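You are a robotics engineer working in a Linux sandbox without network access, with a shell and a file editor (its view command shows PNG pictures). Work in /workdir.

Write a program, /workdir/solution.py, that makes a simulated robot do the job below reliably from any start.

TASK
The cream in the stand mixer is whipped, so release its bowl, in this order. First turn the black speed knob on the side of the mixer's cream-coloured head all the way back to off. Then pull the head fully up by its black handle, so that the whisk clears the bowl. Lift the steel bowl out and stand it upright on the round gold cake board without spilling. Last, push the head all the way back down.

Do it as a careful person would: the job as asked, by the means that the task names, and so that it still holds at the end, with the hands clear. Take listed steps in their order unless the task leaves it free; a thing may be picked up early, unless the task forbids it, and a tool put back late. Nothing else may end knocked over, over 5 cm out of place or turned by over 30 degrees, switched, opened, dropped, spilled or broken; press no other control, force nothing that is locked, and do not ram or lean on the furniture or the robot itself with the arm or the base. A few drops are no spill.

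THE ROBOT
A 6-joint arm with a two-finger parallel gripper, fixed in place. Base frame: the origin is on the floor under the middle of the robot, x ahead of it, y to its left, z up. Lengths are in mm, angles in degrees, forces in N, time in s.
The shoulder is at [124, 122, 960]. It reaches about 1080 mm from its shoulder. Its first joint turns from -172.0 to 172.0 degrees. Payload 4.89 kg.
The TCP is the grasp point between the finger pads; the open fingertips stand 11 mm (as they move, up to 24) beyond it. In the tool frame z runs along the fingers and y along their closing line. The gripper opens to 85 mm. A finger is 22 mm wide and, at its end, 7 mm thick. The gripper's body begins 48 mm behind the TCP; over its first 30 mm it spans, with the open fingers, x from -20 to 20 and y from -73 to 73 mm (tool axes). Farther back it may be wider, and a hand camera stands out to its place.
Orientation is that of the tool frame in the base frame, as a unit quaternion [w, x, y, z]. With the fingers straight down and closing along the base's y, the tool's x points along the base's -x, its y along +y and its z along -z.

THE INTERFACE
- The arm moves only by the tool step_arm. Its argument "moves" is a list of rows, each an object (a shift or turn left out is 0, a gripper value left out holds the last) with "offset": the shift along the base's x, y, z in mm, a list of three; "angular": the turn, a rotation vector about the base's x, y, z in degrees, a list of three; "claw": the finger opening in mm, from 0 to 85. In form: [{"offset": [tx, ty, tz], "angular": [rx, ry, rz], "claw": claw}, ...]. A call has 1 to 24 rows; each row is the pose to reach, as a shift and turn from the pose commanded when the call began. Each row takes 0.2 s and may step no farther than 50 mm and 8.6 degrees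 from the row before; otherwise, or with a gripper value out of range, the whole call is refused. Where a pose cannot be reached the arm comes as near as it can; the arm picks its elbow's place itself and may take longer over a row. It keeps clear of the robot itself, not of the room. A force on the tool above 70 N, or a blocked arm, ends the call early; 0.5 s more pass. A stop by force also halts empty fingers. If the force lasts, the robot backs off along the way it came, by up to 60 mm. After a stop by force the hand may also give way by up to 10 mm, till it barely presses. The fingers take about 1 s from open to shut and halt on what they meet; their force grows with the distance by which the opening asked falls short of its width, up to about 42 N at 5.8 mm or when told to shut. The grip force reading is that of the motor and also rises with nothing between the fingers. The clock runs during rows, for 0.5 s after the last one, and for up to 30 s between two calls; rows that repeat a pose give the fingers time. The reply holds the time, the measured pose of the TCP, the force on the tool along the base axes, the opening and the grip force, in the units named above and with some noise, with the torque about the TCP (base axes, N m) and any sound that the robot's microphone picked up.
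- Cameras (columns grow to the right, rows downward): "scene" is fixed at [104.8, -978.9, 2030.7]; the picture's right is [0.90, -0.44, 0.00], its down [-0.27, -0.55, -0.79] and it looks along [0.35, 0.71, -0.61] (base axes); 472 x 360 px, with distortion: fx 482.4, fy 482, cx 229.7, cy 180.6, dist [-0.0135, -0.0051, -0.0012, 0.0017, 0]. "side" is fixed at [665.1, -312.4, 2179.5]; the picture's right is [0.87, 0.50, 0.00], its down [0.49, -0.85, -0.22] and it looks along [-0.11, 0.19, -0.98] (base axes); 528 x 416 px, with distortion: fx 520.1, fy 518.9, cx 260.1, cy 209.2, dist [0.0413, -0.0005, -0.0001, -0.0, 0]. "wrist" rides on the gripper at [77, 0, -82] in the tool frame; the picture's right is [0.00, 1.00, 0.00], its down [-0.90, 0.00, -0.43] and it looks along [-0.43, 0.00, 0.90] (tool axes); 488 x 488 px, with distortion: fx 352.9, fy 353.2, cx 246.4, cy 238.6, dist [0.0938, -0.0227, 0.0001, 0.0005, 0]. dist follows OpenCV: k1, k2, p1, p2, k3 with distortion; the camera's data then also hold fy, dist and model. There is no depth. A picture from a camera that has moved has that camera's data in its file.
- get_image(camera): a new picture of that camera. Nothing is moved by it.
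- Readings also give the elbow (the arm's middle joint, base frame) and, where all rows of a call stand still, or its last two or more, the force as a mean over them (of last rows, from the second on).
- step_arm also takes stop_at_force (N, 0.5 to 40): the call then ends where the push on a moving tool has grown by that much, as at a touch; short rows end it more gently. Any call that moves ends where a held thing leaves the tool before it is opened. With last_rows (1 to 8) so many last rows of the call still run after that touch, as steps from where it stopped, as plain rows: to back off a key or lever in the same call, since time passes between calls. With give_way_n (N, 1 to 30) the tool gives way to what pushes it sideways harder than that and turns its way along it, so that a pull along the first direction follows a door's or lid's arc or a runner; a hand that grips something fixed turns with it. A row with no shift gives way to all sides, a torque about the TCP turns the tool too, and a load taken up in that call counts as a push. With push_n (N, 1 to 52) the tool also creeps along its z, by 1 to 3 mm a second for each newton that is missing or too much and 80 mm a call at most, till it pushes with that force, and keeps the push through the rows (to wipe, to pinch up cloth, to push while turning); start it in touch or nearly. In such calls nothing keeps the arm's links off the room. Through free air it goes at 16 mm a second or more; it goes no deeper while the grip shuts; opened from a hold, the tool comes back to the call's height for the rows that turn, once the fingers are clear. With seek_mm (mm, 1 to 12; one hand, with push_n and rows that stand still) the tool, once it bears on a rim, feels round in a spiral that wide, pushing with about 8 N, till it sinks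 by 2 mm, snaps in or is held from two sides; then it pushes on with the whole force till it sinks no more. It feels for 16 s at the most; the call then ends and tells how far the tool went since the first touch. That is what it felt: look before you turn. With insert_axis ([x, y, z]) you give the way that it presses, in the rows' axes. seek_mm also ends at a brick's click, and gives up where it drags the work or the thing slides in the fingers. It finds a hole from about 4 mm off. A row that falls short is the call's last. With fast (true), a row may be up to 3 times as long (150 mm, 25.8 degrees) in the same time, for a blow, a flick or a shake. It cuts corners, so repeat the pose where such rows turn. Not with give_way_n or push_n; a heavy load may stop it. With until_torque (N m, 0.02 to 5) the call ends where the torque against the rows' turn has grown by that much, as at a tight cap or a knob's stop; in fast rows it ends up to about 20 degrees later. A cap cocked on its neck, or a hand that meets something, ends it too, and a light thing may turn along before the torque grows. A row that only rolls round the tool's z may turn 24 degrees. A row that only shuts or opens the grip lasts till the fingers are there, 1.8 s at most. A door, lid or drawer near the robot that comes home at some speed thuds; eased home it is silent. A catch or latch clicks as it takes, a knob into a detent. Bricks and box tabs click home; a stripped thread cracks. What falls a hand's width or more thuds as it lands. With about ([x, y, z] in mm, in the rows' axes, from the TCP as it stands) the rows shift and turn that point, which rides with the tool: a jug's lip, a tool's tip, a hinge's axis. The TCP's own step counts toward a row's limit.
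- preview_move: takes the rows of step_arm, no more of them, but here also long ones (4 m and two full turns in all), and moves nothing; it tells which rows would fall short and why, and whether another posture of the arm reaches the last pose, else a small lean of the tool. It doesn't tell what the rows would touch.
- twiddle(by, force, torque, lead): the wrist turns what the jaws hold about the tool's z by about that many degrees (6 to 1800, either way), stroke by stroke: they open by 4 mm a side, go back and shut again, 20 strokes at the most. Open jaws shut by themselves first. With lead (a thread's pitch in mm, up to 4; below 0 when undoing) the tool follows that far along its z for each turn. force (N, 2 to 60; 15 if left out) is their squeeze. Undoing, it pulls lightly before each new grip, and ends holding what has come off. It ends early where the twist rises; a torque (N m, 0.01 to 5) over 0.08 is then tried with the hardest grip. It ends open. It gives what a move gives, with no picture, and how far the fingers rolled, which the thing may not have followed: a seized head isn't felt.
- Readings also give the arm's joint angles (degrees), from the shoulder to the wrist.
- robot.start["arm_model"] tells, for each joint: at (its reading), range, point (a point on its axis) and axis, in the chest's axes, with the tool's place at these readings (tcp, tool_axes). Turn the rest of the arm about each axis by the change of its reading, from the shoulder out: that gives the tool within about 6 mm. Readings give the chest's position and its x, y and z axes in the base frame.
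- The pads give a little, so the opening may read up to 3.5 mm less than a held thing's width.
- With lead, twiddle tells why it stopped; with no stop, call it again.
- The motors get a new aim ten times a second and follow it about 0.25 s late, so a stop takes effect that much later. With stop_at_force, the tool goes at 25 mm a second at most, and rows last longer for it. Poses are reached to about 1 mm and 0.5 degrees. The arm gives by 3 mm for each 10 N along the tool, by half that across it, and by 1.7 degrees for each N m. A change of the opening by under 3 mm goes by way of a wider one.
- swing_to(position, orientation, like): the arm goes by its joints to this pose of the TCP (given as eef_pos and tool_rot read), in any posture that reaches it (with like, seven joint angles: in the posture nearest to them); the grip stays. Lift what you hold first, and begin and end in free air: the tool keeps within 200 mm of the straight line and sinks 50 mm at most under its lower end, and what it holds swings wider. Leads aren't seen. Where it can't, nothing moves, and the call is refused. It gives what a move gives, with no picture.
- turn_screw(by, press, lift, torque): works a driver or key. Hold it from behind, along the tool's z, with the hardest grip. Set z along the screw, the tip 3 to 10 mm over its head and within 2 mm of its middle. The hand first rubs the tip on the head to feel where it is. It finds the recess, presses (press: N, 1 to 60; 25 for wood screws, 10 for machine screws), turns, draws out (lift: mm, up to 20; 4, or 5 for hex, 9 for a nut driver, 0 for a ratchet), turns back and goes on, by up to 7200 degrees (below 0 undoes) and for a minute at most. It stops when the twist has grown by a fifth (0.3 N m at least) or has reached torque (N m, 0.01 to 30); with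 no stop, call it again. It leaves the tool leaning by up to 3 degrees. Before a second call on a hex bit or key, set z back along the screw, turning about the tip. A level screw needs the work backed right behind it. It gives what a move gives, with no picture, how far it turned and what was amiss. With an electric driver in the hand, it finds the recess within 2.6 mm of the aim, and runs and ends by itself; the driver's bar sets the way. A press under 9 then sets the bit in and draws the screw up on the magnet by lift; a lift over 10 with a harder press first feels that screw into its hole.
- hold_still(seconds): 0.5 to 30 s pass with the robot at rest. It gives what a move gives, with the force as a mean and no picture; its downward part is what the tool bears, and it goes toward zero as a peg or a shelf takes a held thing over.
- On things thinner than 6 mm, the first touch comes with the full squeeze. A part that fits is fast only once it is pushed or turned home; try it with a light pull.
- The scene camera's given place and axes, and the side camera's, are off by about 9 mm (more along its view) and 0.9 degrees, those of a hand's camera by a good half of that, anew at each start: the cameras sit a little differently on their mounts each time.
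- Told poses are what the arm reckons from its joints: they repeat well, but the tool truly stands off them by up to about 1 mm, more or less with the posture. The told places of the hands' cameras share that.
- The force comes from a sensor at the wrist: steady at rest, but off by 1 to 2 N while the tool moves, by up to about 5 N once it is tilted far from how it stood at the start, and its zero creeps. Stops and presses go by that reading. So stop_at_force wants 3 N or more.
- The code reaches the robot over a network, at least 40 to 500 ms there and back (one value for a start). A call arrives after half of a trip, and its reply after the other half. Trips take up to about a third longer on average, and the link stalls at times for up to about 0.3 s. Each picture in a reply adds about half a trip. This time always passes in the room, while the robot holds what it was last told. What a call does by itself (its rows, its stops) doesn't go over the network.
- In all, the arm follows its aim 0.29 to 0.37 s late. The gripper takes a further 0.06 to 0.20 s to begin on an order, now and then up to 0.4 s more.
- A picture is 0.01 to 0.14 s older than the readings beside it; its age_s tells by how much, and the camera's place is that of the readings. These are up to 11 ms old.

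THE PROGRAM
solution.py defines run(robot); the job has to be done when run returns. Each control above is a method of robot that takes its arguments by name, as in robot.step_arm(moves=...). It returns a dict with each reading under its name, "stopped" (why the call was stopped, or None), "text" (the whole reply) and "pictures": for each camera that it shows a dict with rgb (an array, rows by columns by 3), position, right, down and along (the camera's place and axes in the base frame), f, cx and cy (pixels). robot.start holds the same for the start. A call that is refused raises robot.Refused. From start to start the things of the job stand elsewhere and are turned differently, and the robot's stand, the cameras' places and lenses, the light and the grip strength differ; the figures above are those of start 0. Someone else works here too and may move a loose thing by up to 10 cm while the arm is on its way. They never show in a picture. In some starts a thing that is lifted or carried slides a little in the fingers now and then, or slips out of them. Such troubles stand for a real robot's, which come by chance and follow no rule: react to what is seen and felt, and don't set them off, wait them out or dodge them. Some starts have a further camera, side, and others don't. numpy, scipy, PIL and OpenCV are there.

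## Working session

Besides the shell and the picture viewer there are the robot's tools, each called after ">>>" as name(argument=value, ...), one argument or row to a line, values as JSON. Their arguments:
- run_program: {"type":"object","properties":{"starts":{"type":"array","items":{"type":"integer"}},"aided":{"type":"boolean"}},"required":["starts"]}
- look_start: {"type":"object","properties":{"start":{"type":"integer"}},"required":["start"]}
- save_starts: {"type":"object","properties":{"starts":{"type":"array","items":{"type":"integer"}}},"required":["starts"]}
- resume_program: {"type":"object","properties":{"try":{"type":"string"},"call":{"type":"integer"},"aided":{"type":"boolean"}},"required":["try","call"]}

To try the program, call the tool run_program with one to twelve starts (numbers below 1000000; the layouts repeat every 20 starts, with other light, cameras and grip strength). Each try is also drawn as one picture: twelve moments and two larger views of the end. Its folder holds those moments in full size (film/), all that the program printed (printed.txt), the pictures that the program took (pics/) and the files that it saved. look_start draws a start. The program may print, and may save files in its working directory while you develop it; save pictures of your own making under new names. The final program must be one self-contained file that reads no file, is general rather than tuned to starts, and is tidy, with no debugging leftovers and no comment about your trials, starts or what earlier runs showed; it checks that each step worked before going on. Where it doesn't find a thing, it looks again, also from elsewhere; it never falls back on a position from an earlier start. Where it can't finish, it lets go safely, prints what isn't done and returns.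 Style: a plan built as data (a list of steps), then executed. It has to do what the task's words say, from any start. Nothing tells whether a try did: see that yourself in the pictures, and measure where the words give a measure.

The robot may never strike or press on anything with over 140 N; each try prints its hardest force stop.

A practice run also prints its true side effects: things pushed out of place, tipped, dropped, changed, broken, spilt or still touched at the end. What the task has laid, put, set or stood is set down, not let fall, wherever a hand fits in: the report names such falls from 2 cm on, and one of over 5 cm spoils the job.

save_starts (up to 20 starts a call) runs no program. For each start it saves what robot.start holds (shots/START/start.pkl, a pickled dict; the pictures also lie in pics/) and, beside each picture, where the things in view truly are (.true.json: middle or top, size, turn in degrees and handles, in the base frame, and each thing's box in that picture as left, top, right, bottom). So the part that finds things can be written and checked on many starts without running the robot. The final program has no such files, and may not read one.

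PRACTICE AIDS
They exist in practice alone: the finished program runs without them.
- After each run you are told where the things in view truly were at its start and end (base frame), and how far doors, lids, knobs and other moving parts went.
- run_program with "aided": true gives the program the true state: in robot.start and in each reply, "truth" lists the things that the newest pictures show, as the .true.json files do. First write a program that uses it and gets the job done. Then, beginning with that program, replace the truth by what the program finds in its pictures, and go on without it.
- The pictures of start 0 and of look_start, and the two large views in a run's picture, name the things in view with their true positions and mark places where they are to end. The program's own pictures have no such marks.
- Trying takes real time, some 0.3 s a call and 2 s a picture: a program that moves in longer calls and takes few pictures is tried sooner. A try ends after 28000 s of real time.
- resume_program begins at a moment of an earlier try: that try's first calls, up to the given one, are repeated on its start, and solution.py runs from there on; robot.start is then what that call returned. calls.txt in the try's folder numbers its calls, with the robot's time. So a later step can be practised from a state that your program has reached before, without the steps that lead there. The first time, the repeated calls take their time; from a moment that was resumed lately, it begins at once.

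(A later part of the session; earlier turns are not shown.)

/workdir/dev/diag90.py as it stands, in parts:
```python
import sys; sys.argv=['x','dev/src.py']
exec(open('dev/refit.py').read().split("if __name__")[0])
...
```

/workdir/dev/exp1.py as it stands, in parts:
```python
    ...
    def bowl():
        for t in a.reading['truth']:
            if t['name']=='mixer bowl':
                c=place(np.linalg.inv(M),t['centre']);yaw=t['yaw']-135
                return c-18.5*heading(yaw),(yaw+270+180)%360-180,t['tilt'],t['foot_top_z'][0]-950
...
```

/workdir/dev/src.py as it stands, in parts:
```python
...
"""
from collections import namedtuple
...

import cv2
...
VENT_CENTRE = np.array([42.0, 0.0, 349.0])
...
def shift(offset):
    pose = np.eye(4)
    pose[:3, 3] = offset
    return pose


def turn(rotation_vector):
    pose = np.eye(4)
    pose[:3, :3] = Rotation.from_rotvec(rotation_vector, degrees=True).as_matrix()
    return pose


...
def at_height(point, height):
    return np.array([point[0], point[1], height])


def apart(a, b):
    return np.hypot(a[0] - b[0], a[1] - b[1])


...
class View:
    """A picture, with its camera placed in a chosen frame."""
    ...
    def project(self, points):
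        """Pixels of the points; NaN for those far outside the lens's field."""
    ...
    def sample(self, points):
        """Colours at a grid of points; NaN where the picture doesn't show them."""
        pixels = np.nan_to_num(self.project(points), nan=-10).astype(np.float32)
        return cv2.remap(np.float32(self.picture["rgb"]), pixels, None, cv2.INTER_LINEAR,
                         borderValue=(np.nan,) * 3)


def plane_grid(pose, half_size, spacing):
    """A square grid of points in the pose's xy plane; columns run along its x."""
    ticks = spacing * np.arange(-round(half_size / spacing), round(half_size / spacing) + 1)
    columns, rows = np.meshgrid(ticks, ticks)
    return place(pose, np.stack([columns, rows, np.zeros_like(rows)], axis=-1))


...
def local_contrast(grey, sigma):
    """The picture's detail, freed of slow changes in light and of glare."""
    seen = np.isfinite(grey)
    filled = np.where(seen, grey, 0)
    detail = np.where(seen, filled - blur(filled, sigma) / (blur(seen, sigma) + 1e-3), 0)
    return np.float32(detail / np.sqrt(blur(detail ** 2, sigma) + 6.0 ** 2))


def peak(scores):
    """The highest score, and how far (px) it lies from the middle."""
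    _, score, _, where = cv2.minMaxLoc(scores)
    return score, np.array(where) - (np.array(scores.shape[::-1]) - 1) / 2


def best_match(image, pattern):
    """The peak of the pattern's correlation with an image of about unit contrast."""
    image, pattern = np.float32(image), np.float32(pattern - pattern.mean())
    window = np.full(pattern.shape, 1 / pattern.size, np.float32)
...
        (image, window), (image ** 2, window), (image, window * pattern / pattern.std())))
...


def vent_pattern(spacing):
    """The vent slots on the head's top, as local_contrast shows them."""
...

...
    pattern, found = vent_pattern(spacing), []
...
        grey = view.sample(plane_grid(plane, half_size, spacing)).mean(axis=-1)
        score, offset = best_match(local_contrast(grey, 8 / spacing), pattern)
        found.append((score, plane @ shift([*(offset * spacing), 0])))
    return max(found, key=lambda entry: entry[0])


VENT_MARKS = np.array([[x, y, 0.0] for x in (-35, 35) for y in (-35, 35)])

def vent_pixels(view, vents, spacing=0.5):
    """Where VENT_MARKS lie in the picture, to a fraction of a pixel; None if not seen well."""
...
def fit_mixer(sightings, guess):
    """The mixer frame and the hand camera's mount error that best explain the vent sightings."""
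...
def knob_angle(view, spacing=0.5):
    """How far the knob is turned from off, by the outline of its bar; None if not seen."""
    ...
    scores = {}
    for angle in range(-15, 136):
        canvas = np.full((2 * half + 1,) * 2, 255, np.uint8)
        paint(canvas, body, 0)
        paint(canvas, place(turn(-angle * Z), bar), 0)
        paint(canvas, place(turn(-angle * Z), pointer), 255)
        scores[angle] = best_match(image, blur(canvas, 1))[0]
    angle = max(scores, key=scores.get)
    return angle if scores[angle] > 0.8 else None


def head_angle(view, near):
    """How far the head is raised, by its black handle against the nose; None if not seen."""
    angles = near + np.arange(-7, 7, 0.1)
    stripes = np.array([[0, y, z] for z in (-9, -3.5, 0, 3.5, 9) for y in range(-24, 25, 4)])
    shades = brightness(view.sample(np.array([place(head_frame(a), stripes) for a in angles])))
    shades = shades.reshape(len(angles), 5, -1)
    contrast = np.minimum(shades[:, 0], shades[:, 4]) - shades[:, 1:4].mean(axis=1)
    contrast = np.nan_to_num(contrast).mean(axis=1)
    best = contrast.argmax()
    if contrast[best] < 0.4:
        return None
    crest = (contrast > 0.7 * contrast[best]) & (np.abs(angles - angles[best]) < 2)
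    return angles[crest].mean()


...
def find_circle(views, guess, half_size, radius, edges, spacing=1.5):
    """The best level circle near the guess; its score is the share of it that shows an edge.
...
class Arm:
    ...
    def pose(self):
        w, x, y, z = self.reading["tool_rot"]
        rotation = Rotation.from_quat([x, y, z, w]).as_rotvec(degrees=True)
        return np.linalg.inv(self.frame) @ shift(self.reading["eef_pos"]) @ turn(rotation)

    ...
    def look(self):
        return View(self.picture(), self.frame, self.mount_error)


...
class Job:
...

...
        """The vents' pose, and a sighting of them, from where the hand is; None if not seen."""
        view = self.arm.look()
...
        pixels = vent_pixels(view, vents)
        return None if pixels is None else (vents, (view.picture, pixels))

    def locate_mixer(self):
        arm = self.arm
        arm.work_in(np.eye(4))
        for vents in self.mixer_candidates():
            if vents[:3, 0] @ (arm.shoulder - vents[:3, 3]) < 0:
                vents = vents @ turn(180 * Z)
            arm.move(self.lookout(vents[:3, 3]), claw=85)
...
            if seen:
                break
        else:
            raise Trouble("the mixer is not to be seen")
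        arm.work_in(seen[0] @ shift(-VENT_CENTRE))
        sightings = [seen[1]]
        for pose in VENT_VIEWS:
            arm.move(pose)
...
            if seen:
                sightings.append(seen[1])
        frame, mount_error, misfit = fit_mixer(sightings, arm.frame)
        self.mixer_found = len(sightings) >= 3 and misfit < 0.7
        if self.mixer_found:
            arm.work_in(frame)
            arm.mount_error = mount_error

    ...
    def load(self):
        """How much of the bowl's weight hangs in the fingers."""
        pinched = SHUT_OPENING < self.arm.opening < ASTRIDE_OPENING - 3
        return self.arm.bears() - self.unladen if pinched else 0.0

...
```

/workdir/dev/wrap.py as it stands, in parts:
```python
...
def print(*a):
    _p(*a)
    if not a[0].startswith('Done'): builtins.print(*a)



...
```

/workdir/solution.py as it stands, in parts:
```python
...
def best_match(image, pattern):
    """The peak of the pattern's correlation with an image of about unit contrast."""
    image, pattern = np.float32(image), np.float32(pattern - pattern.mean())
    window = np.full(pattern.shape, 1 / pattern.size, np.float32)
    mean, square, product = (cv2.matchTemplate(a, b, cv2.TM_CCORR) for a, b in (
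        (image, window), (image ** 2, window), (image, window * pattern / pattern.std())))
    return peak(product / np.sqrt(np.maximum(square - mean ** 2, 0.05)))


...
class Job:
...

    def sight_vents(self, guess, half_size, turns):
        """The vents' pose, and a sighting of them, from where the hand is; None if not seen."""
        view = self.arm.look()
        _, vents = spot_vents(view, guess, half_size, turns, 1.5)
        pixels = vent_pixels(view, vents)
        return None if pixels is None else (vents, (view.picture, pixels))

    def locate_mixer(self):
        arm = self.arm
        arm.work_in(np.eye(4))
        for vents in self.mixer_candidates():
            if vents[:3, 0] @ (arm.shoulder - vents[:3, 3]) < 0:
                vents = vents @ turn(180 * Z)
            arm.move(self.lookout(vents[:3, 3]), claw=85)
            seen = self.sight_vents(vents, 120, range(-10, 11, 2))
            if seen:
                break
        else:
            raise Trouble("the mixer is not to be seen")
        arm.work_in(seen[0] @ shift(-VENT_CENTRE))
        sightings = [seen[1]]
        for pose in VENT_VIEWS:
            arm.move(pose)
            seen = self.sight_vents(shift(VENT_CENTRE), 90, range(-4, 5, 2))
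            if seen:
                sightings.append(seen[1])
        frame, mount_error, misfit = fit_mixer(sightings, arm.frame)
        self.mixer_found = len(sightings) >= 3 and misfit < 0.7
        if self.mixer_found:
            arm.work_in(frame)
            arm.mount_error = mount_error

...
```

```bash
cd /workdir && md5sum solution.py dev/src.py && cp dev/src.py dev/src_v018.py && python3 - <<'E'
p='dev/src.py'
s=open(p).read()
old=s[s.index("def spot_vents("):s.index("VENT_MARKS = ")]
new='''def spot_vents(view, guess, half_size, turns, spacing, rises=(0,)):
    """Search level planes round the guessed pose of the vents; gives a score and their pose."""
    pattern, found = vent_pattern(spacing), []
    for angle, rise in product(turns, rises):
        plane = guess @ turn(angle * Z) @ shift(rise * Z)
        grey = view.sample(plane_grid(plane, half_size, spacing)).mean(axis=-1)
        score, offset = best_match(local_contrast(grey, 8 / spacing), pattern)
        found.append((score, plane @ shift([*(offset * spacing), 0])))
    return max(found, key=lambda entry: entry[0])


'''
s=s.replace(old,new)
s=s.replace("from collections import namedtuple\n","from collections import namedtuple\nfrom itertools import product\n")
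s=s.replace("mean, square, product = (cv2","mean, square, overlap = (cv2").replace("return peak(product / np.sqrt","return peak(overlap / np.sqrt")
s=s.replace('''    def sight_vents(self, guess, half_size, turns):
        """The vents' pose, and a sighting of them, from where the hand is; None if not seen."""
        view = self.arm.look()
        _, vents = spot_vents(view, guess, half_size, turns, 1.5)
''','''    def sight_vents(self, guess, turns):
        """The vents' pose, and a sighting of them, from where the hand is; None if not seen."""
        view = self.arm.look()
        _, vents = spot_vents(view, guess, 130, turns, 1.5, rises=range(-28, 29, 7))
''')
s=s.replace("self.sight_vents(vents, 120, range(-10, 11, 2))","self.sight_vents(vents, range(-10, 11, 2))")
s=s.replace("self.sight_vents(shift(VENT_CENTRE), 90, range(-4, 5, 2))","self.sight_vents(shift(VENT_CENTRE), range(-4, 5, 2))")
open(p,'w').write(s)
E
diff dev/src_v018.py dev/src.py
cat > dev/refit2.py <<'E'
import sys, json, glob, importlib.util, numpy as np, cv2, time, pickle
from PIL import Image
from multiprocessing import Pool
cv2.setNumThreads(1)
spec=importlib.util.spec_from_file_location('S','dev/src.py'); S=importlib.util.module_from_spec(spec); spec.loader.exec_module(S)
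np.set_printoptions(precision=1,suppress=True,linewidth=200)
def pic(f,err=None):
    d=json.load(open(f[:-4]+'.json')); d['rgb']=np.array(Image.open(f).convert('RGB'))
    if err is not None:
        R=np.column_stack([d['right'],d['down'],d['along']]); d['position']=np.array(d['position'])+R@err[:3]
        R=R@S.turn(err[3:])[:3,:3]; d['right'],d['down'],d['along']=R.T
    return d
def go(a):
    folder,err=a
    fixed=[pic(f) for f in sorted(glob.glob(folder+'/pics/000_s*.png'))]
    ws=[pic(f,err) for f in sorted(glob.glob(folder+'/pics/*_wrist.png'))[1:5]]
    level=S.WORKTOP_HEIGHT+S.VENT_CENTRE[2]
    found=[S.spot_vents(S.View(p),S.shift([650,0,level]),750,range(0,180,9),2.5) for p in fixed]
    sc,vents=max(found,key=lambda e:e[0])
    if vents[:3,0]@(np.array([124,122,960])-vents[:3,3])<0: vents=vents@S.turn(180*S.Z)
    t=time.process_time()
    v=S.View(ws[0]); s0,vents=S.spot_vents(v,vents,130,range(-10,11,2),1.5,range(-28,29,7))
    px=S.vent_pixels(v,vents)
    if px is None: return folder,err,None
    frame=vents@S.shift(-S.VENT_CENTRE); sightings=[(ws[0],px)]; scs=[s0]
    for w in ws[1:]:
        v=S.View(w,frame); sc,ve=S.spot_vents(v,S.shift(S.VENT_CENTRE),130,range(-4,5,2),1.5,range(-28,29,7))
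        px=S.vent_pixels(v,ve); scs.append(sc)
        if px is not None: sightings.append((w,px))
    fr,me,mis=S.fit_mixer(sightings,frame)
    return folder,err,dict(n=len(sightings),mis=mis,fr=fr,me=me,guess=frame,scs=scs,t=time.process_time()-t,sight=[({k:v for k,v in p.items() if k!='rgb'},x) for p,x in sightings])
if __name__=='__main__':
    folders=sorted(glob.glob('runs/01[78]_start*')+glob.glob('runs/021_start*'))
    rng=np.random.default_rng(0)
    jobs=[(f,np.zeros(6)) for f in folders]+[(f,np.r_[rng.normal(0,5,2),sg*14,rng.normal(0,.5,3)]) for f in folders for sg in(-1,1)]
    with Pool(4) as P: res=P.map(go,jobs)
    pickle.dump(res,open('dev/refit2.pkl','wb'))
    for f,e,r in res:
        if r is None: print(f,e,'NONE'); continue
        if not e.any() or r['n']<4 or r['mis']>.45 or abs(r['fr'][2,3]-910)>5:
            print(f[5:],e[:3],r['n'],'%.2f'%r['mis'],'guess z %.0f'%r['guess'][2,3],r['fr'][:3,3],'%.2f'%min(r['scs']),'%.1fs'%r['t'])
E
nproc; time python3 dev/refit2.py
```

```text
f39f5d34de9ac51e3b6267e136683bc9  solution.py
f39f5d34de9ac51e3b6267e136683bc9  dev/src.py
6a7
> from itertools import product
241c242
<     mean, square, product = (cv2.matchTemplate(a, b, cv2.TM_CCORR) for a, b in (
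---
>     mean, square, overlap = (cv2.matchTemplate(a, b, cv2.TM_CCORR) for a, b in (
243c244
<     return peak(product / np.sqrt(np.maximum(square - mean ** 2, 0.05)))
---
>     return peak(overlap / np.sqrt(np.maximum(square - mean ** 2, 0.05)))
257,258c258,259
< def spot_vents(view, guess, half_size, turns, spacing):
<     """Search a level plane round the guessed pose of the vents; gives a score and their pose."""
---
> def spot_vents(view, guess, half_size, turns, spacing, rises=(0,)):
>     """Search level planes round the guessed pose of the vents; gives a score and their pose."""
260,261c261,262
<     for angle in turns:
<         plane = guess @ turn(angle * Z)
---
>     for angle, rise in product(turns, rises):
>         plane = guess @ turn(angle * Z) @ shift(rise * Z)
533c534
<     def sight_vents(self, guess, half_size, turns):
---
>     def sight_vents(self, guess, turns):
536c537
<         _, vents = spot_vents(view, guess, half_size, turns, 1.5)
---
>         _, vents = spot_vents(view, guess, 130, turns, 1.5, rises=range(-28, 29, 7))
547c548
<             seen = self.sight_vents(vents, 120, range(-10, 11, 2))
---
>             seen = self.sight_vents(vents, range(-10, 11, 2))
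556c557
<             seen = self.sight_vents(shift(VENT_CENTRE), 90, range(-4, 5, 2))
---
>             seen = self.sight_vents(shift(VENT_CENTRE), range(-4, 5, 2))
2
017_start62 [0. 0. 0.] 4 0.20 guess z 903 [ 715.5 -389.8  912.5] 0.94 2.6s
017_start63 [0. 0. 0.] 4 0.18 guess z 910 [ 787.9 -391.5  910.2] 0.92 1.6s
017_start64 [0. 0. 0.] 4 0.27 guess z 903 [ 752.2 -355.6  910.1] 0.92 2.0s
017_start65 [0. 0. 0.] 4 0.25 guess z 917 [ 786.2 -390.8  910.7] 0.93 2.0s
017_start66 [0. 0. 0.] 4 0.23 guess z 910 [ 822.1 -354.6  912.4] 0.91 1.9s
017_start67 [0. 0. 0.] 4 0.22 guess z 917 [ 751.7 -284.8  910.4] 0.95 2.0s
017_start68 [0. 0. 0.] 4 0.19 guess z 903 [ 751.6 -356.3  910. ] 0.93 1.7s
017_start69 [0. 0. 0.] 4 0.17 guess z 910 [ 787.  -391.5  910.4] 0.93 2.5s
017_start70 [0. 0. 0.] 4 0.23 guess z 910 [ 679.7 -354.5  913.3] 0.94 1.6s
017_start71 [0. 0. 0.] 4 0.25 guess z 917 [ 751.3 -355.2  912. ] 0.92 2.2s
017_start72 [0. 0. 0.] 4 0.15 guess z 910 [ 716.4 -390.7  911.6] 0.94 2.0s
017_start87 [0. 0. 0.] 4 0.22 guess z 917 [ 752.  -285.   910.4] 0.94 2.2s
018_start73 [0. 0. 0.] 4 0.23 guess z 910 [ 788.9 -389.7  908.7] 0.90 2.0s
018_start74 [0. 0. 0.] 4 0.20 guess z 910 [ 787.  -391.4  910.5] 0.96 2.2s
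018_start75 [0. 0. 0.] 4 0.25 guess z 910 [ 752.4 -283.6  910.7] 0.93 2.4s
018_start76 [0. 0. 0.] 4 0.18 guess z 910 [ 787.4 -320.6  910.8] 0.96 2.2s
018_start77 [0. 0. 0.] 4 0.21 guess z 903 [ 750.4 -284.4  911. ] 0.95 2.0s
018_start78 [0. 0. 0.] 4 0.19 guess z 910 [ 823.4 -355.8  909.9] 0.93 2.0s
018_start79 [0. 0. 0.] 4 0.24 guess z 910 [ 821.7 -355.8  910.6] 0.93 2.2s
018_start80 [0. 0. 0.] 4 0.22 guess z 917 [ 717.1 -390.4  910. ] 0.90 2.1s
018_start81 [0. 0. 0.] 4 0.25 guess z 910 [ 787.2 -391.3  911. ] 0.90 2.1s
018_start82 [0. 0. 0.] 4 0.29 guess z 924 [ 716.3 -391.5  910.4] 0.94 2.6s
018_start83 [0. 0. 0.] 4 0.17 guess z 910 [ 786.9 -390.6  910.7] 0.93 2.5s
018_start84 [0. 0. 0.] 4 0.24 guess z 910 [ 751.1 -355.2  910.6] 0.93 2.0s
021_start107 [0. 0. 0.] 4 0.24 guess z 910 [ 750.9 -284.9  911.1] 0.93 1.9s
021_start85 [0. 0. 0.] 4 0.25 guess z 917 [ 786.7 -391.2  910.2] 0.92 1.8s
021_start86 [0. 0. 0.] 4 0.23 guess z 917 [ 821.7 -356.5  911.5] 0.90 2.3s
021_start88 [0. 0. 0.] 4 0.23 guess z 910 [ 751.1 -355.8  911.1] 0.91 1.7s
021_start89 [0. 0. 0.] 4 0.25 guess z 896 [ 787.9 -391.5  909.2] 0.94 1.8s
021_start90 [0. 0. 0.] 4 0.33 guess z 924 [ 679.4 -355.5  913. ] 0.92 1.8s
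021_start91 [0. 0. 0.] 4 0.22 guess z 910 [ 751.8 -356.5  909.7] 0.94 2.0s
021_start92 [0. 0. 0.] 4 0.21 guess z 910 [ 715.4 -388.8  910. ] 0.95 1.8s
021_start93 [0. 0. 0.] 4 0.23 guess z 910 [ 787.3 -391.6  909.7] 0.92 2.2s
021_start94 [0. 0. 0.] 4 0.22 guess z 910 [ 786.2 -390.4  914.4] 0.95 2.2s
021_start95 [0. 0. 0.] 4 0.20 guess z 917 [ 751.7 -285.1  910.7] 0.94 1.9s
021_start96 [0. 0. 0.] 4 0.21 guess z 917 [ 787.9 -320.2  909.9] 0.93 1.7s
real	4m38.192s
user	8m25.341s
sys	0m40.620s
```

```bash
cd /workdir && cat > dev/prior.py <<'E'
import pickle, importlib.util, numpy as np
from scipy.optimize import least_squares
spec=importlib.util.spec_from_file_location('S','dev/src.py'); S=importlib.util.module_from_spec(spec); spec.loader.exec_module(S)
np.set_printoptions(precision=2,suppress=True,linewidth=200)
res=pickle.load(open('dev/refit2.pkl','rb'))
print(len(res),'min n',min(r['n'] for f,e,r in res),'max misfit %.2f'%max(r['mis'] for f,e,r in res),'min score %.2f'%min(min(r['scs']) for f,e,r in res))
def fit(sight,guess,pr):
    fr=lambda v: guess@S.shift(v[:3])@S.turn(v[3]*S.Z)
    def mis(v):
        e=[S.View(p,fr(v),v[4:]).project(S.VENT_CENTRE+S.VENT_MARKS)-x for p,x in sight]
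        return np.concatenate([np.ravel(e)/.3,v[4:7]/pr,v[7:]/.5])
    return fr(least_squares(mis,np.zeros(10)).x)
for pr in ([4,4,4],[4,4,8],[5,5,10]):
  for name,sel in (('plain',lambda e:not e.any()),('pert',lambda e:e.any())):
    E=[]
    for f,e,r in res:
        if not sel(e): continue
        p=fit(r['sight'],r['guess'],np.array(pr,float))[:3,3]
        d=p-[751.4,-355.6,910]; d[:2]-=np.round(d[:2]/35.355)*35.355; E.append(d)
    E=np.array(E); print(pr,name,'mean',E.mean(0),'sd',E.std(0),'max',abs(E).max(0))
E
python3 dev/prior.py
```

```text
108 min n 4 max misfit 0.44 min score 0.88
[4, 4, 4] plain mean [0.19 0.09 0.82] sd [0.73 0.68 1.15] max [2.1  2.12 4.35]
[4, 4, 4] pert mean [0.19 0.09 0.82] sd [0.83 0.73 1.31] max [2.69 2.38 4.85]
[4, 4, 8] plain mean [0.21 0.08 0.78] sd [0.69 0.69 1.13] max [1.95 2.1  4.46]
[4, 4, 8] pert mean [0.21 0.07 0.78] sd [0.71 0.69 1.15] max [2.23 2.17 4.51]
[5, 5, 10] plain mean [0.21 0.08 0.78] sd [0.69 0.69 1.13] max [1.95 2.1  4.5 ]
[5, 5, 10] pert mean [0.21 0.07 0.78] sd [0.7  0.69 1.14] max [2.16 2.15 4.54]
```

```bash
cd /workdir && awk 'length>100{print FNR": "length}' dev/src.py; cp dev/src.py solution.py && md5sum solution.py
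```

```text
255725aab7cde363ebbbc3af30f4f839  solution.py
```

>>> run_program(
  starts=[90,97,98,99,100,101,102,103,104,105,106,110],
  aided=false,
)

```text
start 90: the program ran to its end; ended at 180 s after 93 calls; force stops 0; side effects: none; picture: runs/022_start90/film.png
truly, at the start (base frame, mm): stand mixer speed dial middle [594.0, -372.0, 1198.0], turned to 40.0 degrees (shut 0.0, open 120.0); stand mixer head middle [593.0, -268.0, 1196.0], turned to -0.0 degrees (shut 0.0, open 50.0); mixer bowl middle [523.0, -224.0, 1026.0], turned -135.0 degrees; cake board middle [672.0, 18.0, 911.0], turned 47.0 degrees
truly, at the end (base frame, mm): stand mixer speed dial middle [594.0, -372.0, 1198.0], turned to 0.0 degrees (shut 0.0, open 120.0); stand mixer head middle [593.0, -268.0, 1196.0], turned to -0.0 degrees (shut 0.0, open 50.0); mixer bowl middle [660.0, 5.0, 988.0], turned -133.0 degrees; cake board middle [672.0, 17.0, 911.0], turned 47.0 degrees; stand mixer beater middle [536.0, -211.0, 1041.0], turned to 11297.6 degrees (shut 0.0, open 180.0)
truly, parts that move: stand mixer speed dial turns from 0 (shut) to 120 (open) degrees: 40 at the start, -0 to 40 on the way, 0 at the end; stand mixer head turns from 0 (shut) to 50 (open) degrees: -0 at the start, -0 to 50 on the way, -0 at the end; stand mixer beater turns from 0 (shut) to 180 (open) degrees: 5379 at the start, 5379 to 11297.6 on the way, 11297.6 at the end; microwave door turns from 0 (shut) to 100 (open) degrees: 0 at the start, 0 to 0 on the way, 0 at the end; top prep counter drawer slides from 0 (shut) to 475 (open) mm: 0 at the start, 0 to 0 on the way, 0 at the end; second prep counter drawer slides from 0 (shut) to 475 (open) mm: 0 at the start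, 0 to 0 on the way, 0 at the end; colouring pump slides from 0 (shut) to 13 (open) mm: -0 at the start, -0 to -0 on the way, -0 at the end
Done: find the mixer
Done: turn the speed knob to off
Done: pull the head fully up
stand the bowl on the cake board: the hand no longer bears the bowl
Done: stand the bowl on the cake board
Done: push the head all the way down
Done: take the hand clear

start 97: the program ran to its end; ended at 178 s after 79 calls; force stops 0; side effects: none; picture: runs/022_start97/film.png
truly, at the start (base frame, mm): stand mixer speed dial middle [665.0, -301.0, 1198.0], turned to 40.0 degrees (shut 0.0, open 120.0); stand mixer head middle [664.0, -197.0, 1196.0], turned to -0.0 degrees (shut 0.0, open 50.0); mixer bowl middle [594.0, -153.0, 1026.0], turned -135.0 degrees; cake board middle [812.0, 85.0, 911.0], turned -115.0 degrees
truly, at the end (base frame, mm): stand mixer speed dial middle [665.0, -301.0, 1198.0], turned to 0.0 degrees (shut 0.0, open 120.0); stand mixer head middle [664.0, -197.0, 1196.0], turned to -0.0 degrees (shut 0.0, open 50.0); mixer bowl middle [798.0, 70.0, 988.0], turned -134.0 degrees; cake board middle [812.0, 85.0, 911.0], turned -115.0 degrees; stand mixer beater middle [607.0, -140.0, 1041.0], turned to 12507.2 degrees (shut 0.0, open 180.0)
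truly, parts that move: stand mixer speed dial turns from 0 (shut) to 120 (open) degrees: 40 at the start, -0 to 40 on the way, 0 at the end; stand mixer head turns from 0 (shut) to 50 (open) degrees: -0 at the start, -0 to 50 on the way, -0 at the end; stand mixer beater turns from 0 (shut) to 180 (open) degrees: 5731.8 at the start, 5731.8 to 12507.2 on the way, 12507.2 at the end; microwave door turns from 0 (shut) to 100 (open) degrees: 0 at the start, 0 to 0 on the way, 0 at the end; top prep counter drawer slides from 0 (shut) to 475 (open) mm: 0 at the start, 0 to 0 on the way, 0 at the end; second prep counter drawer slides from 0 (shut) to 475 (open) mm: 0 at the start, 0 to 0 on the way, 0 at the end
Done: find the mixer
Done: turn the speed knob to off
Done: pull the head fully up
Done: stand the bowl on the cake board
Done: push the head all the way down
Done: take the hand clear

start 98: the program ran to its end; ended at 170 s after 79 calls; force stops 0; side effects: none; picture: runs/022_start98/film.png
truly, at the start (base frame, mm): stand mixer speed dial middle [736.0, -372.0, 1198.0], turned to 40.0 degrees (shut 0.0, open 120.0); stand mixer head middle [735.0, -268.0, 1196.0], turned to -0.0 degrees (shut 0.0, open 50.0); mixer bowl middle [664.0, -224.0, 1026.0], turned -135.0 degrees; cake board middle [792.0, 58.0, 911.0], turned -18.0 degrees; stand mixer beater middle [677.0, -211.0, 1041.0], turned to 2509.8 degrees (shut 0.0, open 180.0)
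truly, at the end (base frame, mm): stand mixer speed dial middle [736.0, -372.0, 1198.0], turned to 0.0 degrees (shut 0.0, open 120.0); stand mixer head middle [735.0, -268.0, 1196.0], turned to -0.0 degrees (shut 0.0, open 50.0); mixer bowl middle [778.0, 46.0, 988.0], turned -135.0 degrees; cake board middle [792.0, 58.0, 911.0], turned -18.0 degrees; stand mixer beater middle [677.0, -211.0, 1041.0], turned to 12276.8 degrees (shut 0.0, open 180.0)
truly, parts that move: stand mixer speed dial turns from 0 (shut) to 120 (open) degrees: 40 at the start, -0 to 40 on the way, 0 at the end; stand mixer head turns from 0 (shut) to 50 (open) degrees: -0 at the start, -0 to 50 on the way, -0 at the end; stand mixer beater turns from 0 (shut) to 180 (open) degrees: 2509.8 at the start, 2509.8 to 12276.8 on the way, 12276.8 at the end; microwave door turns from 0 (shut) to 100 (open) degrees: 0 at the start, 0 to 0 on the way, 0 at the end; colouring pump slides from 0 (shut) to 13 (open) mm: -0 at the start, -0 to -0 on the way, -0 at the end
Done: find the mixer
Done: turn the speed knob to off
Done: pull the head fully up
Done: stand the bowl on the cake board
Done: push the head all the way down
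Done: take the hand clear

start 99: the program ran to its end; ended at 162 s after 79 calls; force stops 0; side effects: none; picture: runs/022_start99/film.png
truly, at the start (base frame, mm): stand mixer speed dial middle [736.0, -372.0, 1198.0], turned to 40.0 degrees (shut 0.0, open 120.0); stand mixer head middle [735.0, -268.0, 1196.0], turned to -0.0 degrees (shut 0.0, open 50.0); mixer bowl middle [664.0, -224.0, 1026.0], turned -135.0 degrees; cake board middle [881.0, 27.0, 911.0], turned -100.0 degrees
truly, at the end (base frame, mm): stand mixer speed dial middle [736.0, -372.0, 1198.0], turned to 0.0 degrees (shut 0.0, open 120.0); stand mixer head middle [735.0, -268.0, 1196.0], turned to -0.0 degrees (shut 0.0, open 50.0); mixer bowl middle [872.0, 8.0, 988.0], turned -128.0 degrees; cake board middle [881.0, 27.0, 911.0], turned -100.0 degrees; stand mixer beater middle [678.0, -211.0, 1041.0], turned to 11621.6 degrees (shut 0.0, open 180.0)
truly, parts that move: stand mixer speed dial turns from 0 (shut) to 120 (open) degrees: 40 at the start, -0 to 40 on the way, 0 at the end; stand mixer head turns from 0 (shut) to 50 (open) degrees: -0 at the start, -0 to 50 on the way, -0 at the end; stand mixer beater turns from 0 (shut) to 180 (open) degrees: 5411.4 at the start, 5411.4 to 11621.6 on the way, 11621.6 at the end; microwave door turns from 0 (shut) to 100 (open) degrees: 0 at the start, 0 to 0 on the way, 0 at the end; colouring pump slides from 0 (shut) to 13 (open) mm: -0 at the start, -0 to -0 on the way, -0 at the end
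Done: find the mixer
Done: turn the speed knob to off
Done: pull the head fully up
Done: stand the bowl on the cake board
Done: push the head all the way down
Done: take the hand clear

start 100: the program ran to its end; ended at 169 s after 81 calls; force stops 0; side effects: none; picture: runs/022_start100/film.png
truly, at the start (base frame, mm): stand mixer speed dial middle [630.0, -407.0, 1198.0], turned to 40.0 degrees (shut 0.0, open 120.0); stand mixer head middle [629.0, -303.0, 1196.0], turned to -0.0 degrees (shut 0.0, open 50.0); mixer bowl middle [558.0, -259.0, 1026.0], turned -135.0 degrees; cake board middle [718.0, 133.0, 911.0], turned 180.0 degrees
truly, at the end (base frame, mm): stand mixer speed dial middle [630.0, -407.0, 1198.0], turned to 0.0 degrees (shut 0.0, open 120.0); stand mixer head middle [629.0, -303.0, 1196.0], turned to -0.0 degrees (shut 0.0, open 50.0); mixer bowl middle [705.0, 120.0, 988.0], turned -135.0 degrees; cake board middle [718.0, 133.0, 911.0], turned 180.0 degrees; stand mixer beater middle [571.0, -246.0, 1041.0], turned to 11924.0 degrees (shut 0.0, open 180.0)
truly, parts that move: stand mixer speed dial turns from 0 (shut) to 120 (open) degrees: 40 at the start, -0 to 40 on the way, 0 at the end; stand mixer head turns from 0 (shut) to 50 (open) degrees: -0 at the start, -0 to 50 on the way, -0 at the end; stand mixer beater turns from 0 (shut) to 180 (open) degrees: 5695.8 at the start, 5695.8 to 11924 on the way, 11924 at the end; microwave door turns from 0 (shut) to 100 (open) degrees: 0 at the start, 0 to 0 on the way, 0 at the end; colouring pump slides from 0 (shut) to 13 (open) mm: -0 at the start, -0 to -0 on the way, -0 at the end
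Done: find the mixer
Done: turn the speed knob to off
Done: pull the head fully up
Done: stand the bowl on the cake board
Done: push the head all the way down
Done: take the hand clear

start 101: the program ran to its end; ended at 151 s after 79 calls; force stops 0; side effects: none; picture: runs/022_start101/film.png
truly, at the start (base frame, mm): stand mixer speed dial middle [700.0, -407.0, 1198.0], turned to 40.0 degrees (shut 0.0, open 120.0); stand mixer head middle [699.0, -303.0, 1196.0], turned to -0.0 degrees (shut 0.0, open 50.0); mixer bowl middle [629.0, -259.0, 1026.0], turned -135.0 degrees; cake board middle [806.0, 49.0, 911.0], turned -177.0 degrees
truly, at the end (base frame, mm): stand mixer speed dial middle [700.0, -407.0, 1198.0], turned to 0.0 degrees (shut 0.0, open 120.0); stand mixer head middle [699.0, -303.0, 1196.0], turned to -0.0 degrees (shut 0.0, open 50.0); mixer bowl middle [791.0, 38.0, 988.0], turned -137.0 degrees; cake board middle [806.0, 49.0, 911.0], turned -177.0 degrees; stand mixer beater middle [642.0, -246.0, 1041.0], turned to 10916.0 degrees (shut 0.0, open 180.0)
truly, parts that move: stand mixer speed dial turns from 0 (shut) to 120 (open) degrees: 40 at the start, -0 to 40 on the way, 0 at the end; stand mixer head turns from 0 (shut) to 50 (open) degrees: -0 at the start, -0 to 50 on the way, -0 at the end; stand mixer beater turns from 0 (shut) to 180 (open) degrees: 5519.4 at the start, 5519.4 to 10916 on the way, 10916 at the end; microwave door turns from 0 (shut) to 100 (open) degrees: 0 at the start, 0 to 0 on the way, 0 at the end; top prep counter drawer slides from 0 (shut) to 475 (open) mm: 0 at the start, 0 to 0 on the way, 0 at the end; colouring pump slides from 0 (shut) to 13 (open) mm: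 -0 at the start, -0 to -0 on the way, -0 at the end; second prep counter drawer slides from 0 (shut) to 475 (open) mm: 0 at the start, 0 to 0 on the way, 0 at the end
Done: find the mixer
Done: turn the speed knob to off
Done: pull the head fully up
Done: stand the bowl on the cake board
Done: push the head all the way down
Done: take the hand clear

start 102: the program ran to its end; ended at 182 s after 79 calls; force stops 0; side effects: none; picture: runs/022_start102/film.png
truly, at the start (base frame, mm): stand mixer speed dial middle [630.0, -407.0, 1198.0], turned to 40.0 degrees (shut 0.0, open 120.0); stand mixer head middle [629.0, -303.0, 1196.0], turned to -0.0 degrees (shut 0.0, open 50.0); mixer bowl middle [558.0, -259.0, 1026.0], turned -135.0 degrees; cake board middle [745.0, 98.0, 911.0], turned -12.0 degrees
truly, at the end (base frame, mm): stand mixer speed dial middle [630.0, -407.0, 1198.0], turned to 0.0 degrees (shut 0.0, open 120.0); stand mixer head middle [629.0, -303.0, 1196.0], turned to -0.0 degrees (shut 0.0, open 50.0); mixer bowl middle [731.0, 81.0, 988.0], turned -134.0 degrees; cake board middle [745.0, 98.0, 911.0], turned -12.0 degrees; stand mixer beater middle [571.0, -246.0, 1041.0], turned to 13212.8 degrees (shut 0.0, open 180.0)
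truly, parts that move: stand mixer speed dial turns from 0 (shut) to 120 (open) degrees: 40 at the start, -0 to 40 on the way, 0 at the end; stand mixer head turns from 0 (shut) to 50 (open) degrees: -0 at the start, -0 to 50 on the way, -0 at the end; stand mixer beater turns from 0 (shut) to 180 (open) degrees: 5674.2 at the start, 5674.2 to 13212.8 on the way, 13212.8 at the end; microwave door turns from 0 (shut) to 100 (open) degrees: 0 at the start, 0 to 0 on the way, 0 at the end; top prep counter drawer slides from 0 (shut) to 475 (open) mm: 0 at the start, 0 to 0 on the way, 0 at the end; colouring pump slides from 0 (shut) to 13 (open) mm: -0 at the start, -0 to -0 on the way, -0 at the end; second prep counter drawer slides from 0 (shut) to 475 (open) mm: 0 at the start, 0 to 0 on the way, 0 at the end
Done: find the mixer
Done: turn the speed knob to off
Done: pull the head fully up
Done: stand the bowl on the cake board
Done: push the head all the way down
Done: take the hand clear

start 103: the program ran to its end; ended at 177 s after 79 calls; force stops 0; side effects: none; picture: runs/022_start103/film.png
truly, at the start (base frame, mm): stand mixer speed dial middle [700.0, -407.0, 1198.0], turned to 40.0 degrees (shut 0.0, open 120.0); stand mixer head middle [699.0, -303.0, 1196.0], turned to -0.0 degrees (shut 0.0, open 50.0); mixer bowl middle [629.0, -259.0, 1026.0], turned -135.0 degrees; cake board middle [856.0, 59.0, 911.0], turned -20.0 degrees
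truly, at the end (base frame, mm): stand mixer speed dial middle [700.0, -407.0, 1198.0], turned to 0.0 degrees (shut 0.0, open 120.0); stand mixer head middle [699.0, -303.0, 1196.0], turned to -0.0 degrees (shut 0.0, open 50.0); mixer bowl middle [841.0, 43.0, 988.0], turned -135.0 degrees; cake board middle [856.0, 59.0, 911.0], turned -20.0 degrees; stand mixer beater middle [642.0, -246.0, 1041.0], turned to 12219.2 degrees (shut 0.0, open 180.0)
truly, parts that move: stand mixer speed dial turns from 0 (shut) to 120 (open) degrees: 40 at the start, -0 to 40 on the way, 0 at the end; stand mixer head turns from 0 (shut) to 50 (open) degrees: -0 at the start, -0 to 50 on the way, -0 at the end; stand mixer beater turns from 0 (shut) to 180 (open) degrees: 5587.8 at the start, 5587.8 to 12219.2 on the way, 12219.2 at the end; microwave door turns from 0 (shut) to 100 (open) degrees: 0 at the start, 0 to 0 on the way, 0 at the end; top prep counter drawer slides from 0 (shut) to 475 (open) mm: 0 at the start, 0 to 0 on the way, 0 at the end; colouring pump slides from 0 (shut) to 13 (open) mm: -0 at the start, -0 to -0 on the way, -0 at the end; second prep counter drawer slides from 0 (shut) to 475 (open) mm: 0 at the start, 0 to 0 on the way, 0 at the end
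Done: find the mixer
Done: turn the speed knob to off
Done: pull the head fully up
Done: stand the bowl on the cake board
Done: push the head all the way down
Done: take the hand clear

start 104: the program ran to its end; ended at 160 s after 79 calls; force stops 0; side effects: none; picture: runs/022_start104/film.png
truly, at the start (base frame, mm): stand mixer speed dial middle [665.0, -372.0, 1198.0], turned to 40.0 degrees (shut 0.0, open 120.0); stand mixer head middle [664.0, -268.0, 1196.0], turned to -0.0 degrees (shut 0.0, open 50.0); mixer bowl middle [594.0, -224.0, 1026.0], turned -135.0 degrees; cake board middle [864.0, 61.0, 911.0], turned 25.0 degrees
truly, at the end (base frame, mm): stand mixer speed dial middle [665.0, -372.0, 1198.0], turned to 0.0 degrees (shut 0.0, open 120.0); stand mixer head middle [664.0, -268.0, 1196.0], turned to -0.0 degrees (shut 0.0, open 50.0); mixer bowl middle [854.0, 44.0, 988.0], turned -128.0 degrees; cake board middle [864.0, 61.0, 911.0], turned 25.0 degrees; stand mixer beater middle [607.0, -211.0, 1041.0], turned to 11434.4 degrees (shut 0.0, open 180.0)
truly, parts that move: stand mixer speed dial turns from 0 (shut) to 120 (open) degrees: 40 at the start, -0 to 40 on the way, 0 at the end; stand mixer head turns from 0 (shut) to 50 (open) degrees: -0 at the start, -0 to 50 on the way, -0 at the end; stand mixer beater turns from 0 (shut) to 180 (open) degrees: 5803.8 at the start, 5803.8 to 11434.4 on the way, 11434.4 at the end; microwave door turns from 0 (shut) to 100 (open) degrees: 0 at the start, 0 to 0 on the way, 0 at the end; colouring pump slides from 0 (shut) to 13 (open) mm: -0 at the start, -0 to -0 on the way, -0 at the end
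Done: find the mixer
Done: turn the speed knob to off
Done: pull the head fully up
Done: stand the bowl on the cake board
Done: push the head all the way down
Done: take the hand clear

start 105: the program ran to its end; ended at 156 s after 80 calls; force stops 0; side effects: none; picture: runs/022_start105/film.png
truly, at the start (base frame, mm): stand mixer speed dial middle [700.0, -407.0, 1198.0], turned to 40.0 degrees (shut 0.0, open 120.0); stand mixer head middle [699.0, -303.0, 1196.0], turned to -0.0 degrees (shut 0.0, open 50.0); mixer bowl middle [629.0, -259.0, 1026.0], turned -135.0 degrees; cake board middle [875.0, 91.0, 911.0], turned -19.0 degrees
truly, at the end (base frame, mm): stand mixer speed dial middle [700.0, -407.0, 1198.0], turned to 0.0 degrees (shut 0.0, open 120.0); stand mixer head middle [699.0, -303.0, 1196.0], turned to -0.0 degrees (shut 0.0, open 50.0); mixer bowl middle [866.0, 70.0, 988.0], turned -122.0 degrees; cake board middle [875.0, 90.0, 911.0], turned -19.0 degrees; stand mixer beater middle [642.0, -246.0, 1041.0], turned to 10772.1 degrees (shut 0.0, open 180.0)
truly, parts that move: stand mixer speed dial turns from 0 (shut) to 120 (open) degrees: 40 at the start, -0 to 40 on the way, 0 at the end; stand mixer head turns from 0 (shut) to 50 (open) degrees: -0 at the start, -0 to 50 on the way, -0 at the end; stand mixer beater turns from 0 (shut) to 180 (open) degrees: 5177.4 at the start, 5177.4 to 10772.1 on the way, 10772.1 at the end; microwave door turns from 0 (shut) to 100 (open) degrees: 0 at the start, 0 to 0 on the way, 0 at the end; colouring pump slides from 0 (shut) to 13 (open) mm: -0 at the start, -0 to -0 on the way, -0 at the end
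Done: find the mixer
Done: turn the speed knob to off
Done: pull the head fully up
Done: stand the bowl on the cake board
Done: push the head all the way down
Done: take the hand clear

start 106: the program ran to its end; ended at 160 s after 79 calls; force stops 0; side effects: none; picture: runs/022_start106/film.png
truly, at the start (base frame, mm): stand mixer speed dial middle [736.0, -372.0, 1198.0], turned to 40.0 degrees (shut 0.0, open 120.0); stand mixer head middle [735.0, -268.0, 1196.0], turned to -0.0 degrees (shut 0.0, open 50.0); mixer bowl middle [664.0, -224.0, 1026.0], turned -135.0 degrees; cake board middle [822.0, 37.0, 911.0], turned 59.0 degrees
truly, at the end (base frame, mm): stand mixer speed dial middle [736.0, -372.0, 1198.0], turned to 0.0 degrees (shut 0.0, open 120.0); stand mixer head middle [735.0, -268.0, 1196.0], turned to -0.0 degrees (shut 0.0, open 50.0); mixer bowl middle [809.0, 21.0, 988.0], turned -135.0 degrees; cake board middle [822.0, 37.0, 911.0], turned 59.0 degrees; stand mixer beater middle [677.0, -211.0, 1041.0], turned to 11592.8 degrees (shut 0.0, open 180.0)
truly, parts that move: stand mixer speed dial turns from 0 (shut) to 120 (open) degrees: 40 at the start, -0 to 40 on the way, 0 at the end; stand mixer head turns from 0 (shut) to 50 (open) degrees: -0 at the start, -0 to 50 on the way, -0 at the end; stand mixer beater turns from 0 (shut) to 180 (open) degrees: 5595 at the start, 5595 to 11592.8 on the way, 11592.8 at the end; microwave door turns from 0 (shut) to 100 (open) degrees: 0 at the start, 0 to 0 on the way, 0 at the end; top prep counter drawer slides from 0 (shut) to 475 (open) mm: 0 at the start, 0 to 0 on the way, 0 at the end; colouring pump slides from 0 (shut) to 13 (open) mm: -0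 at the start, -0 to -0 on the way, -0 at the end; second prep counter drawer slides from 0 (shut) to 475 (open) mm: 0 at the start, 0 to 0 on the way, 0 at the end
Done: find the mixer
Done: turn the speed knob to off
Done: pull the head fully up
Done: stand the bowl on the cake board
Done: push the head all the way down
Done: take the hand clear

start 110: the program ran to its end; ended at 155 s after 79 calls; force stops 0; side effects: none; picture: runs/022_start110/film.png
truly, at the start (base frame, mm): stand mixer speed dial middle [594.0, -372.0, 1198.0], turned to 40.0 degrees (shut 0.0, open 120.0); stand mixer head middle [593.0, -268.0, 1196.0], turned to -0.0 degrees (shut 0.0, open 50.0); mixer bowl middle [523.0, -224.0, 1026.0], turned -135.0 degrees; cake board middle [672.0, 18.0, 911.0], turned 47.0 degrees
truly, at the end (base frame, mm): stand mixer speed dial middle [594.0, -372.0, 1198.0], turned to 0.0 degrees (shut 0.0, open 120.0); stand mixer head middle [593.0, -268.0, 1196.0], turned to -0.0 degrees (shut 0.0, open 50.0); mixer bowl middle [661.0, 5.0, 988.0], turned -134.0 degrees; cake board middle [672.0, 18.0, 911.0], turned 47.0 degrees; stand mixer beater middle [536.0, -211.0, 1041.0], turned to 11247.2 degrees (shut 0.0, open 180.0)
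truly, parts that move: stand mixer speed dial turns from 0 (shut) to 120 (open) degrees: 40 at the start, -0 to 40 on the way, 0 at the end; stand mixer head turns from 0 (shut) to 50 (open) degrees: -0 at the start, -0 to 50 on the way, -0 at the end; stand mixer beater turns from 0 (shut) to 180 (open) degrees: 5289 at the start, 5289 to 11247.2 on the way, 11247.2 at the end; microwave door turns from 0 (shut) to 100 (open) degrees: 0 at the start, 0 to 0 on the way, 0 at the end; top prep counter drawer slides from 0 (shut) to 475 (open) mm: 0 at the start, 0 to 0 on the way, 0 at the end; colouring pump slides from 0 (shut) to 13 (open) mm: -0 at the start, -0 to -0 on the way, -0 at the end; second prep counter drawer slides from 0 (shut) to 475 (open) mm: 0 at the start, 0 to 0 on the way, 0 at the end
Done: find the mixer
Done: turn the speed knob to off
Done: pull the head fully up
Done: stand the bowl on the cake board
Done: push the head all the way down
Done: take the hand clear
```

```bash
cd /workdir && python3 - <<'E'
from PIL import Image, ImageDraw
import glob
ims=[]
for s in [90,97,98,99,100,101,102,103,104,105,106,110]:
    f=sorted(glob.glob(f'runs/022_start{s}/film/11_*.png'))[0]
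    im=Image.open(f).convert('RGB'); im=im.resize((400,int(400*im.height/im.width)))
    ImageDraw.Draw(im).text((4,4),str(s),fill=(255,0,0)); ims.append(im)
h=max(i.height for i in ims)
M=Image.new('RGB',(1600,3*h))
for k,i in enumerate(ims): M.paste(i,(400*(k%4),h*(k//4)))
M.save('dev/ends022.png')
E
cat > dev/margins.py <<'E'
import sys, glob, numpy as np, re, types
exec(open('dev/refit2.py').read().split("if __name__")[0])
src=open('dev/src.py').read().replace("return angle if scores[angle] > 0.8 else None","return angle, scores[angle]").replace("    if contrast[best] < 0.4:\n        return None\n","").replace("return angles[crest].mean()","return angles[crest].mean(), contrast[best]")
T=types.ModuleType('T'); exec(src,T.__dict__)
def one(folder):
    _,_,r=go((folder,np.zeros(6)))
    fs=sorted(glob.glob(folder+'/pics/*_wrist.png'))
    if len(fs)<17 or 'start90' in folder and '021' in folder: return None
    V=lambda i: S.View(pic(fs[i]),r['fr'],r['me'])
    k0,k1=T.knob_angle(V(5)),T.knob_angle(V(6))
    h=[T.head_angle(V(7),0),T.head_angle(V(8),50),T.head_angle(V(-2),50),T.head_angle(V(-1),0)]
    b=S.find_circle([V(9)],np.array([280.,-330,3]),280,85,S.gold_edges)
    w=S.find_circle([V(10),V(11)],S.SEAT+150*S.Z,170,98,S.steel_edges)
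    w2=S.find_circle([V(-4),V(-3)],b.centre+150*S.Z,170,98,S.steel_edges)
    b2=S.find_circle([V(-4),V(-3)],S.at_height(w2.centre,3),130,85,S.gold_edges)
    return folder,[*k0,*k1,*[x for a in h for x in a],b.score,w.score,S.apart(w.centre,S.SEAT),w2.score,b2.score,S.apart(b2.centre,w2.centre)]
if __name__=='__main__':
    folders=sorted(glob.glob('runs/018_start*')+glob.glob('runs/02[12]_start*'))
    with Pool(2) as P: res=[x for x in P.map(one,folders) if x]
    A=np.array([x[1] for x in res])
    names='knob0 k0score(>.8) knob1(<=5) k1score(>.8) h0 c(>.4) h50 c h50 c h0 c board(>.5) bowl(>.6) bowloff bowl2(>.6) board2(>.2) apart(<20)'.split()
    print(len(res))
    for i,n in enumerate(names): print('%-14s min %.2f (%s) med %.2f max %.2f (%s)'%(n,A[:,i].min(),res[A[:,i].argmin()][0][5:],np.median(A[:,i]),A[:,i].max(),res[A[:,i].argmax()][0][5:]))
E
time python3 dev/margins.py
```

```text
35
knob0          min 42.00 (018_start74) med 43.00 max 46.00 (021_start94)
k0score(>.8)   min 0.91 (022_start90) med 0.95 max 0.96 (021_start85)
knob1(<=5)     min 0.00 (018_start80) med 1.00 max 3.00 (018_start84)
k1score(>.8)   min 0.92 (022_start90) med 0.94 max 0.96 (021_start96)
h0             min -0.30 (022_start90) med -0.00 max 0.25 (018_start73)
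c(>.4)         min 1.03 (018_start77) med 1.11 max 1.19 (018_start82)
h50            min 49.70 (021_start94) med 49.84 max 50.00 (022_start103)
c              min 1.22 (021_start92) med 1.32 max 1.40 (018_start78)
h50            min 49.65 (021_start94) med 49.80 max 49.95 (022_start97)
c              min 1.24 (021_start92) med 1.33 max 1.40 (022_start105)
h0             min -0.30 (022_start90) med 0.05 max 0.30 (021_start89)
c              min 1.01 (022_start105) med 1.11 max 1.18 (018_start82)
board(>.5)     min 0.90 (018_start84) med 0.94 max 0.96 (021_start107)
bowl(>.6)      min 0.90 (021_start92) med 0.93 max 0.94 (022_start102)
bowloff        min 0.00 (018_start74) med 0.00 max 2.12 (018_start80)
bowl2(>.6)     min 0.91 (021_start91) med 0.93 max 0.95 (018_start80)
board2(>.2)    min 0.40 (022_start101) med 0.43 max 0.44 (022_start99)
apart(<20)     min 0.00 (021_start91) med 3.00 max 6.71 (018_start80)
real	1m50.303s
user	3m4.088s
sys	0m14.102s
```

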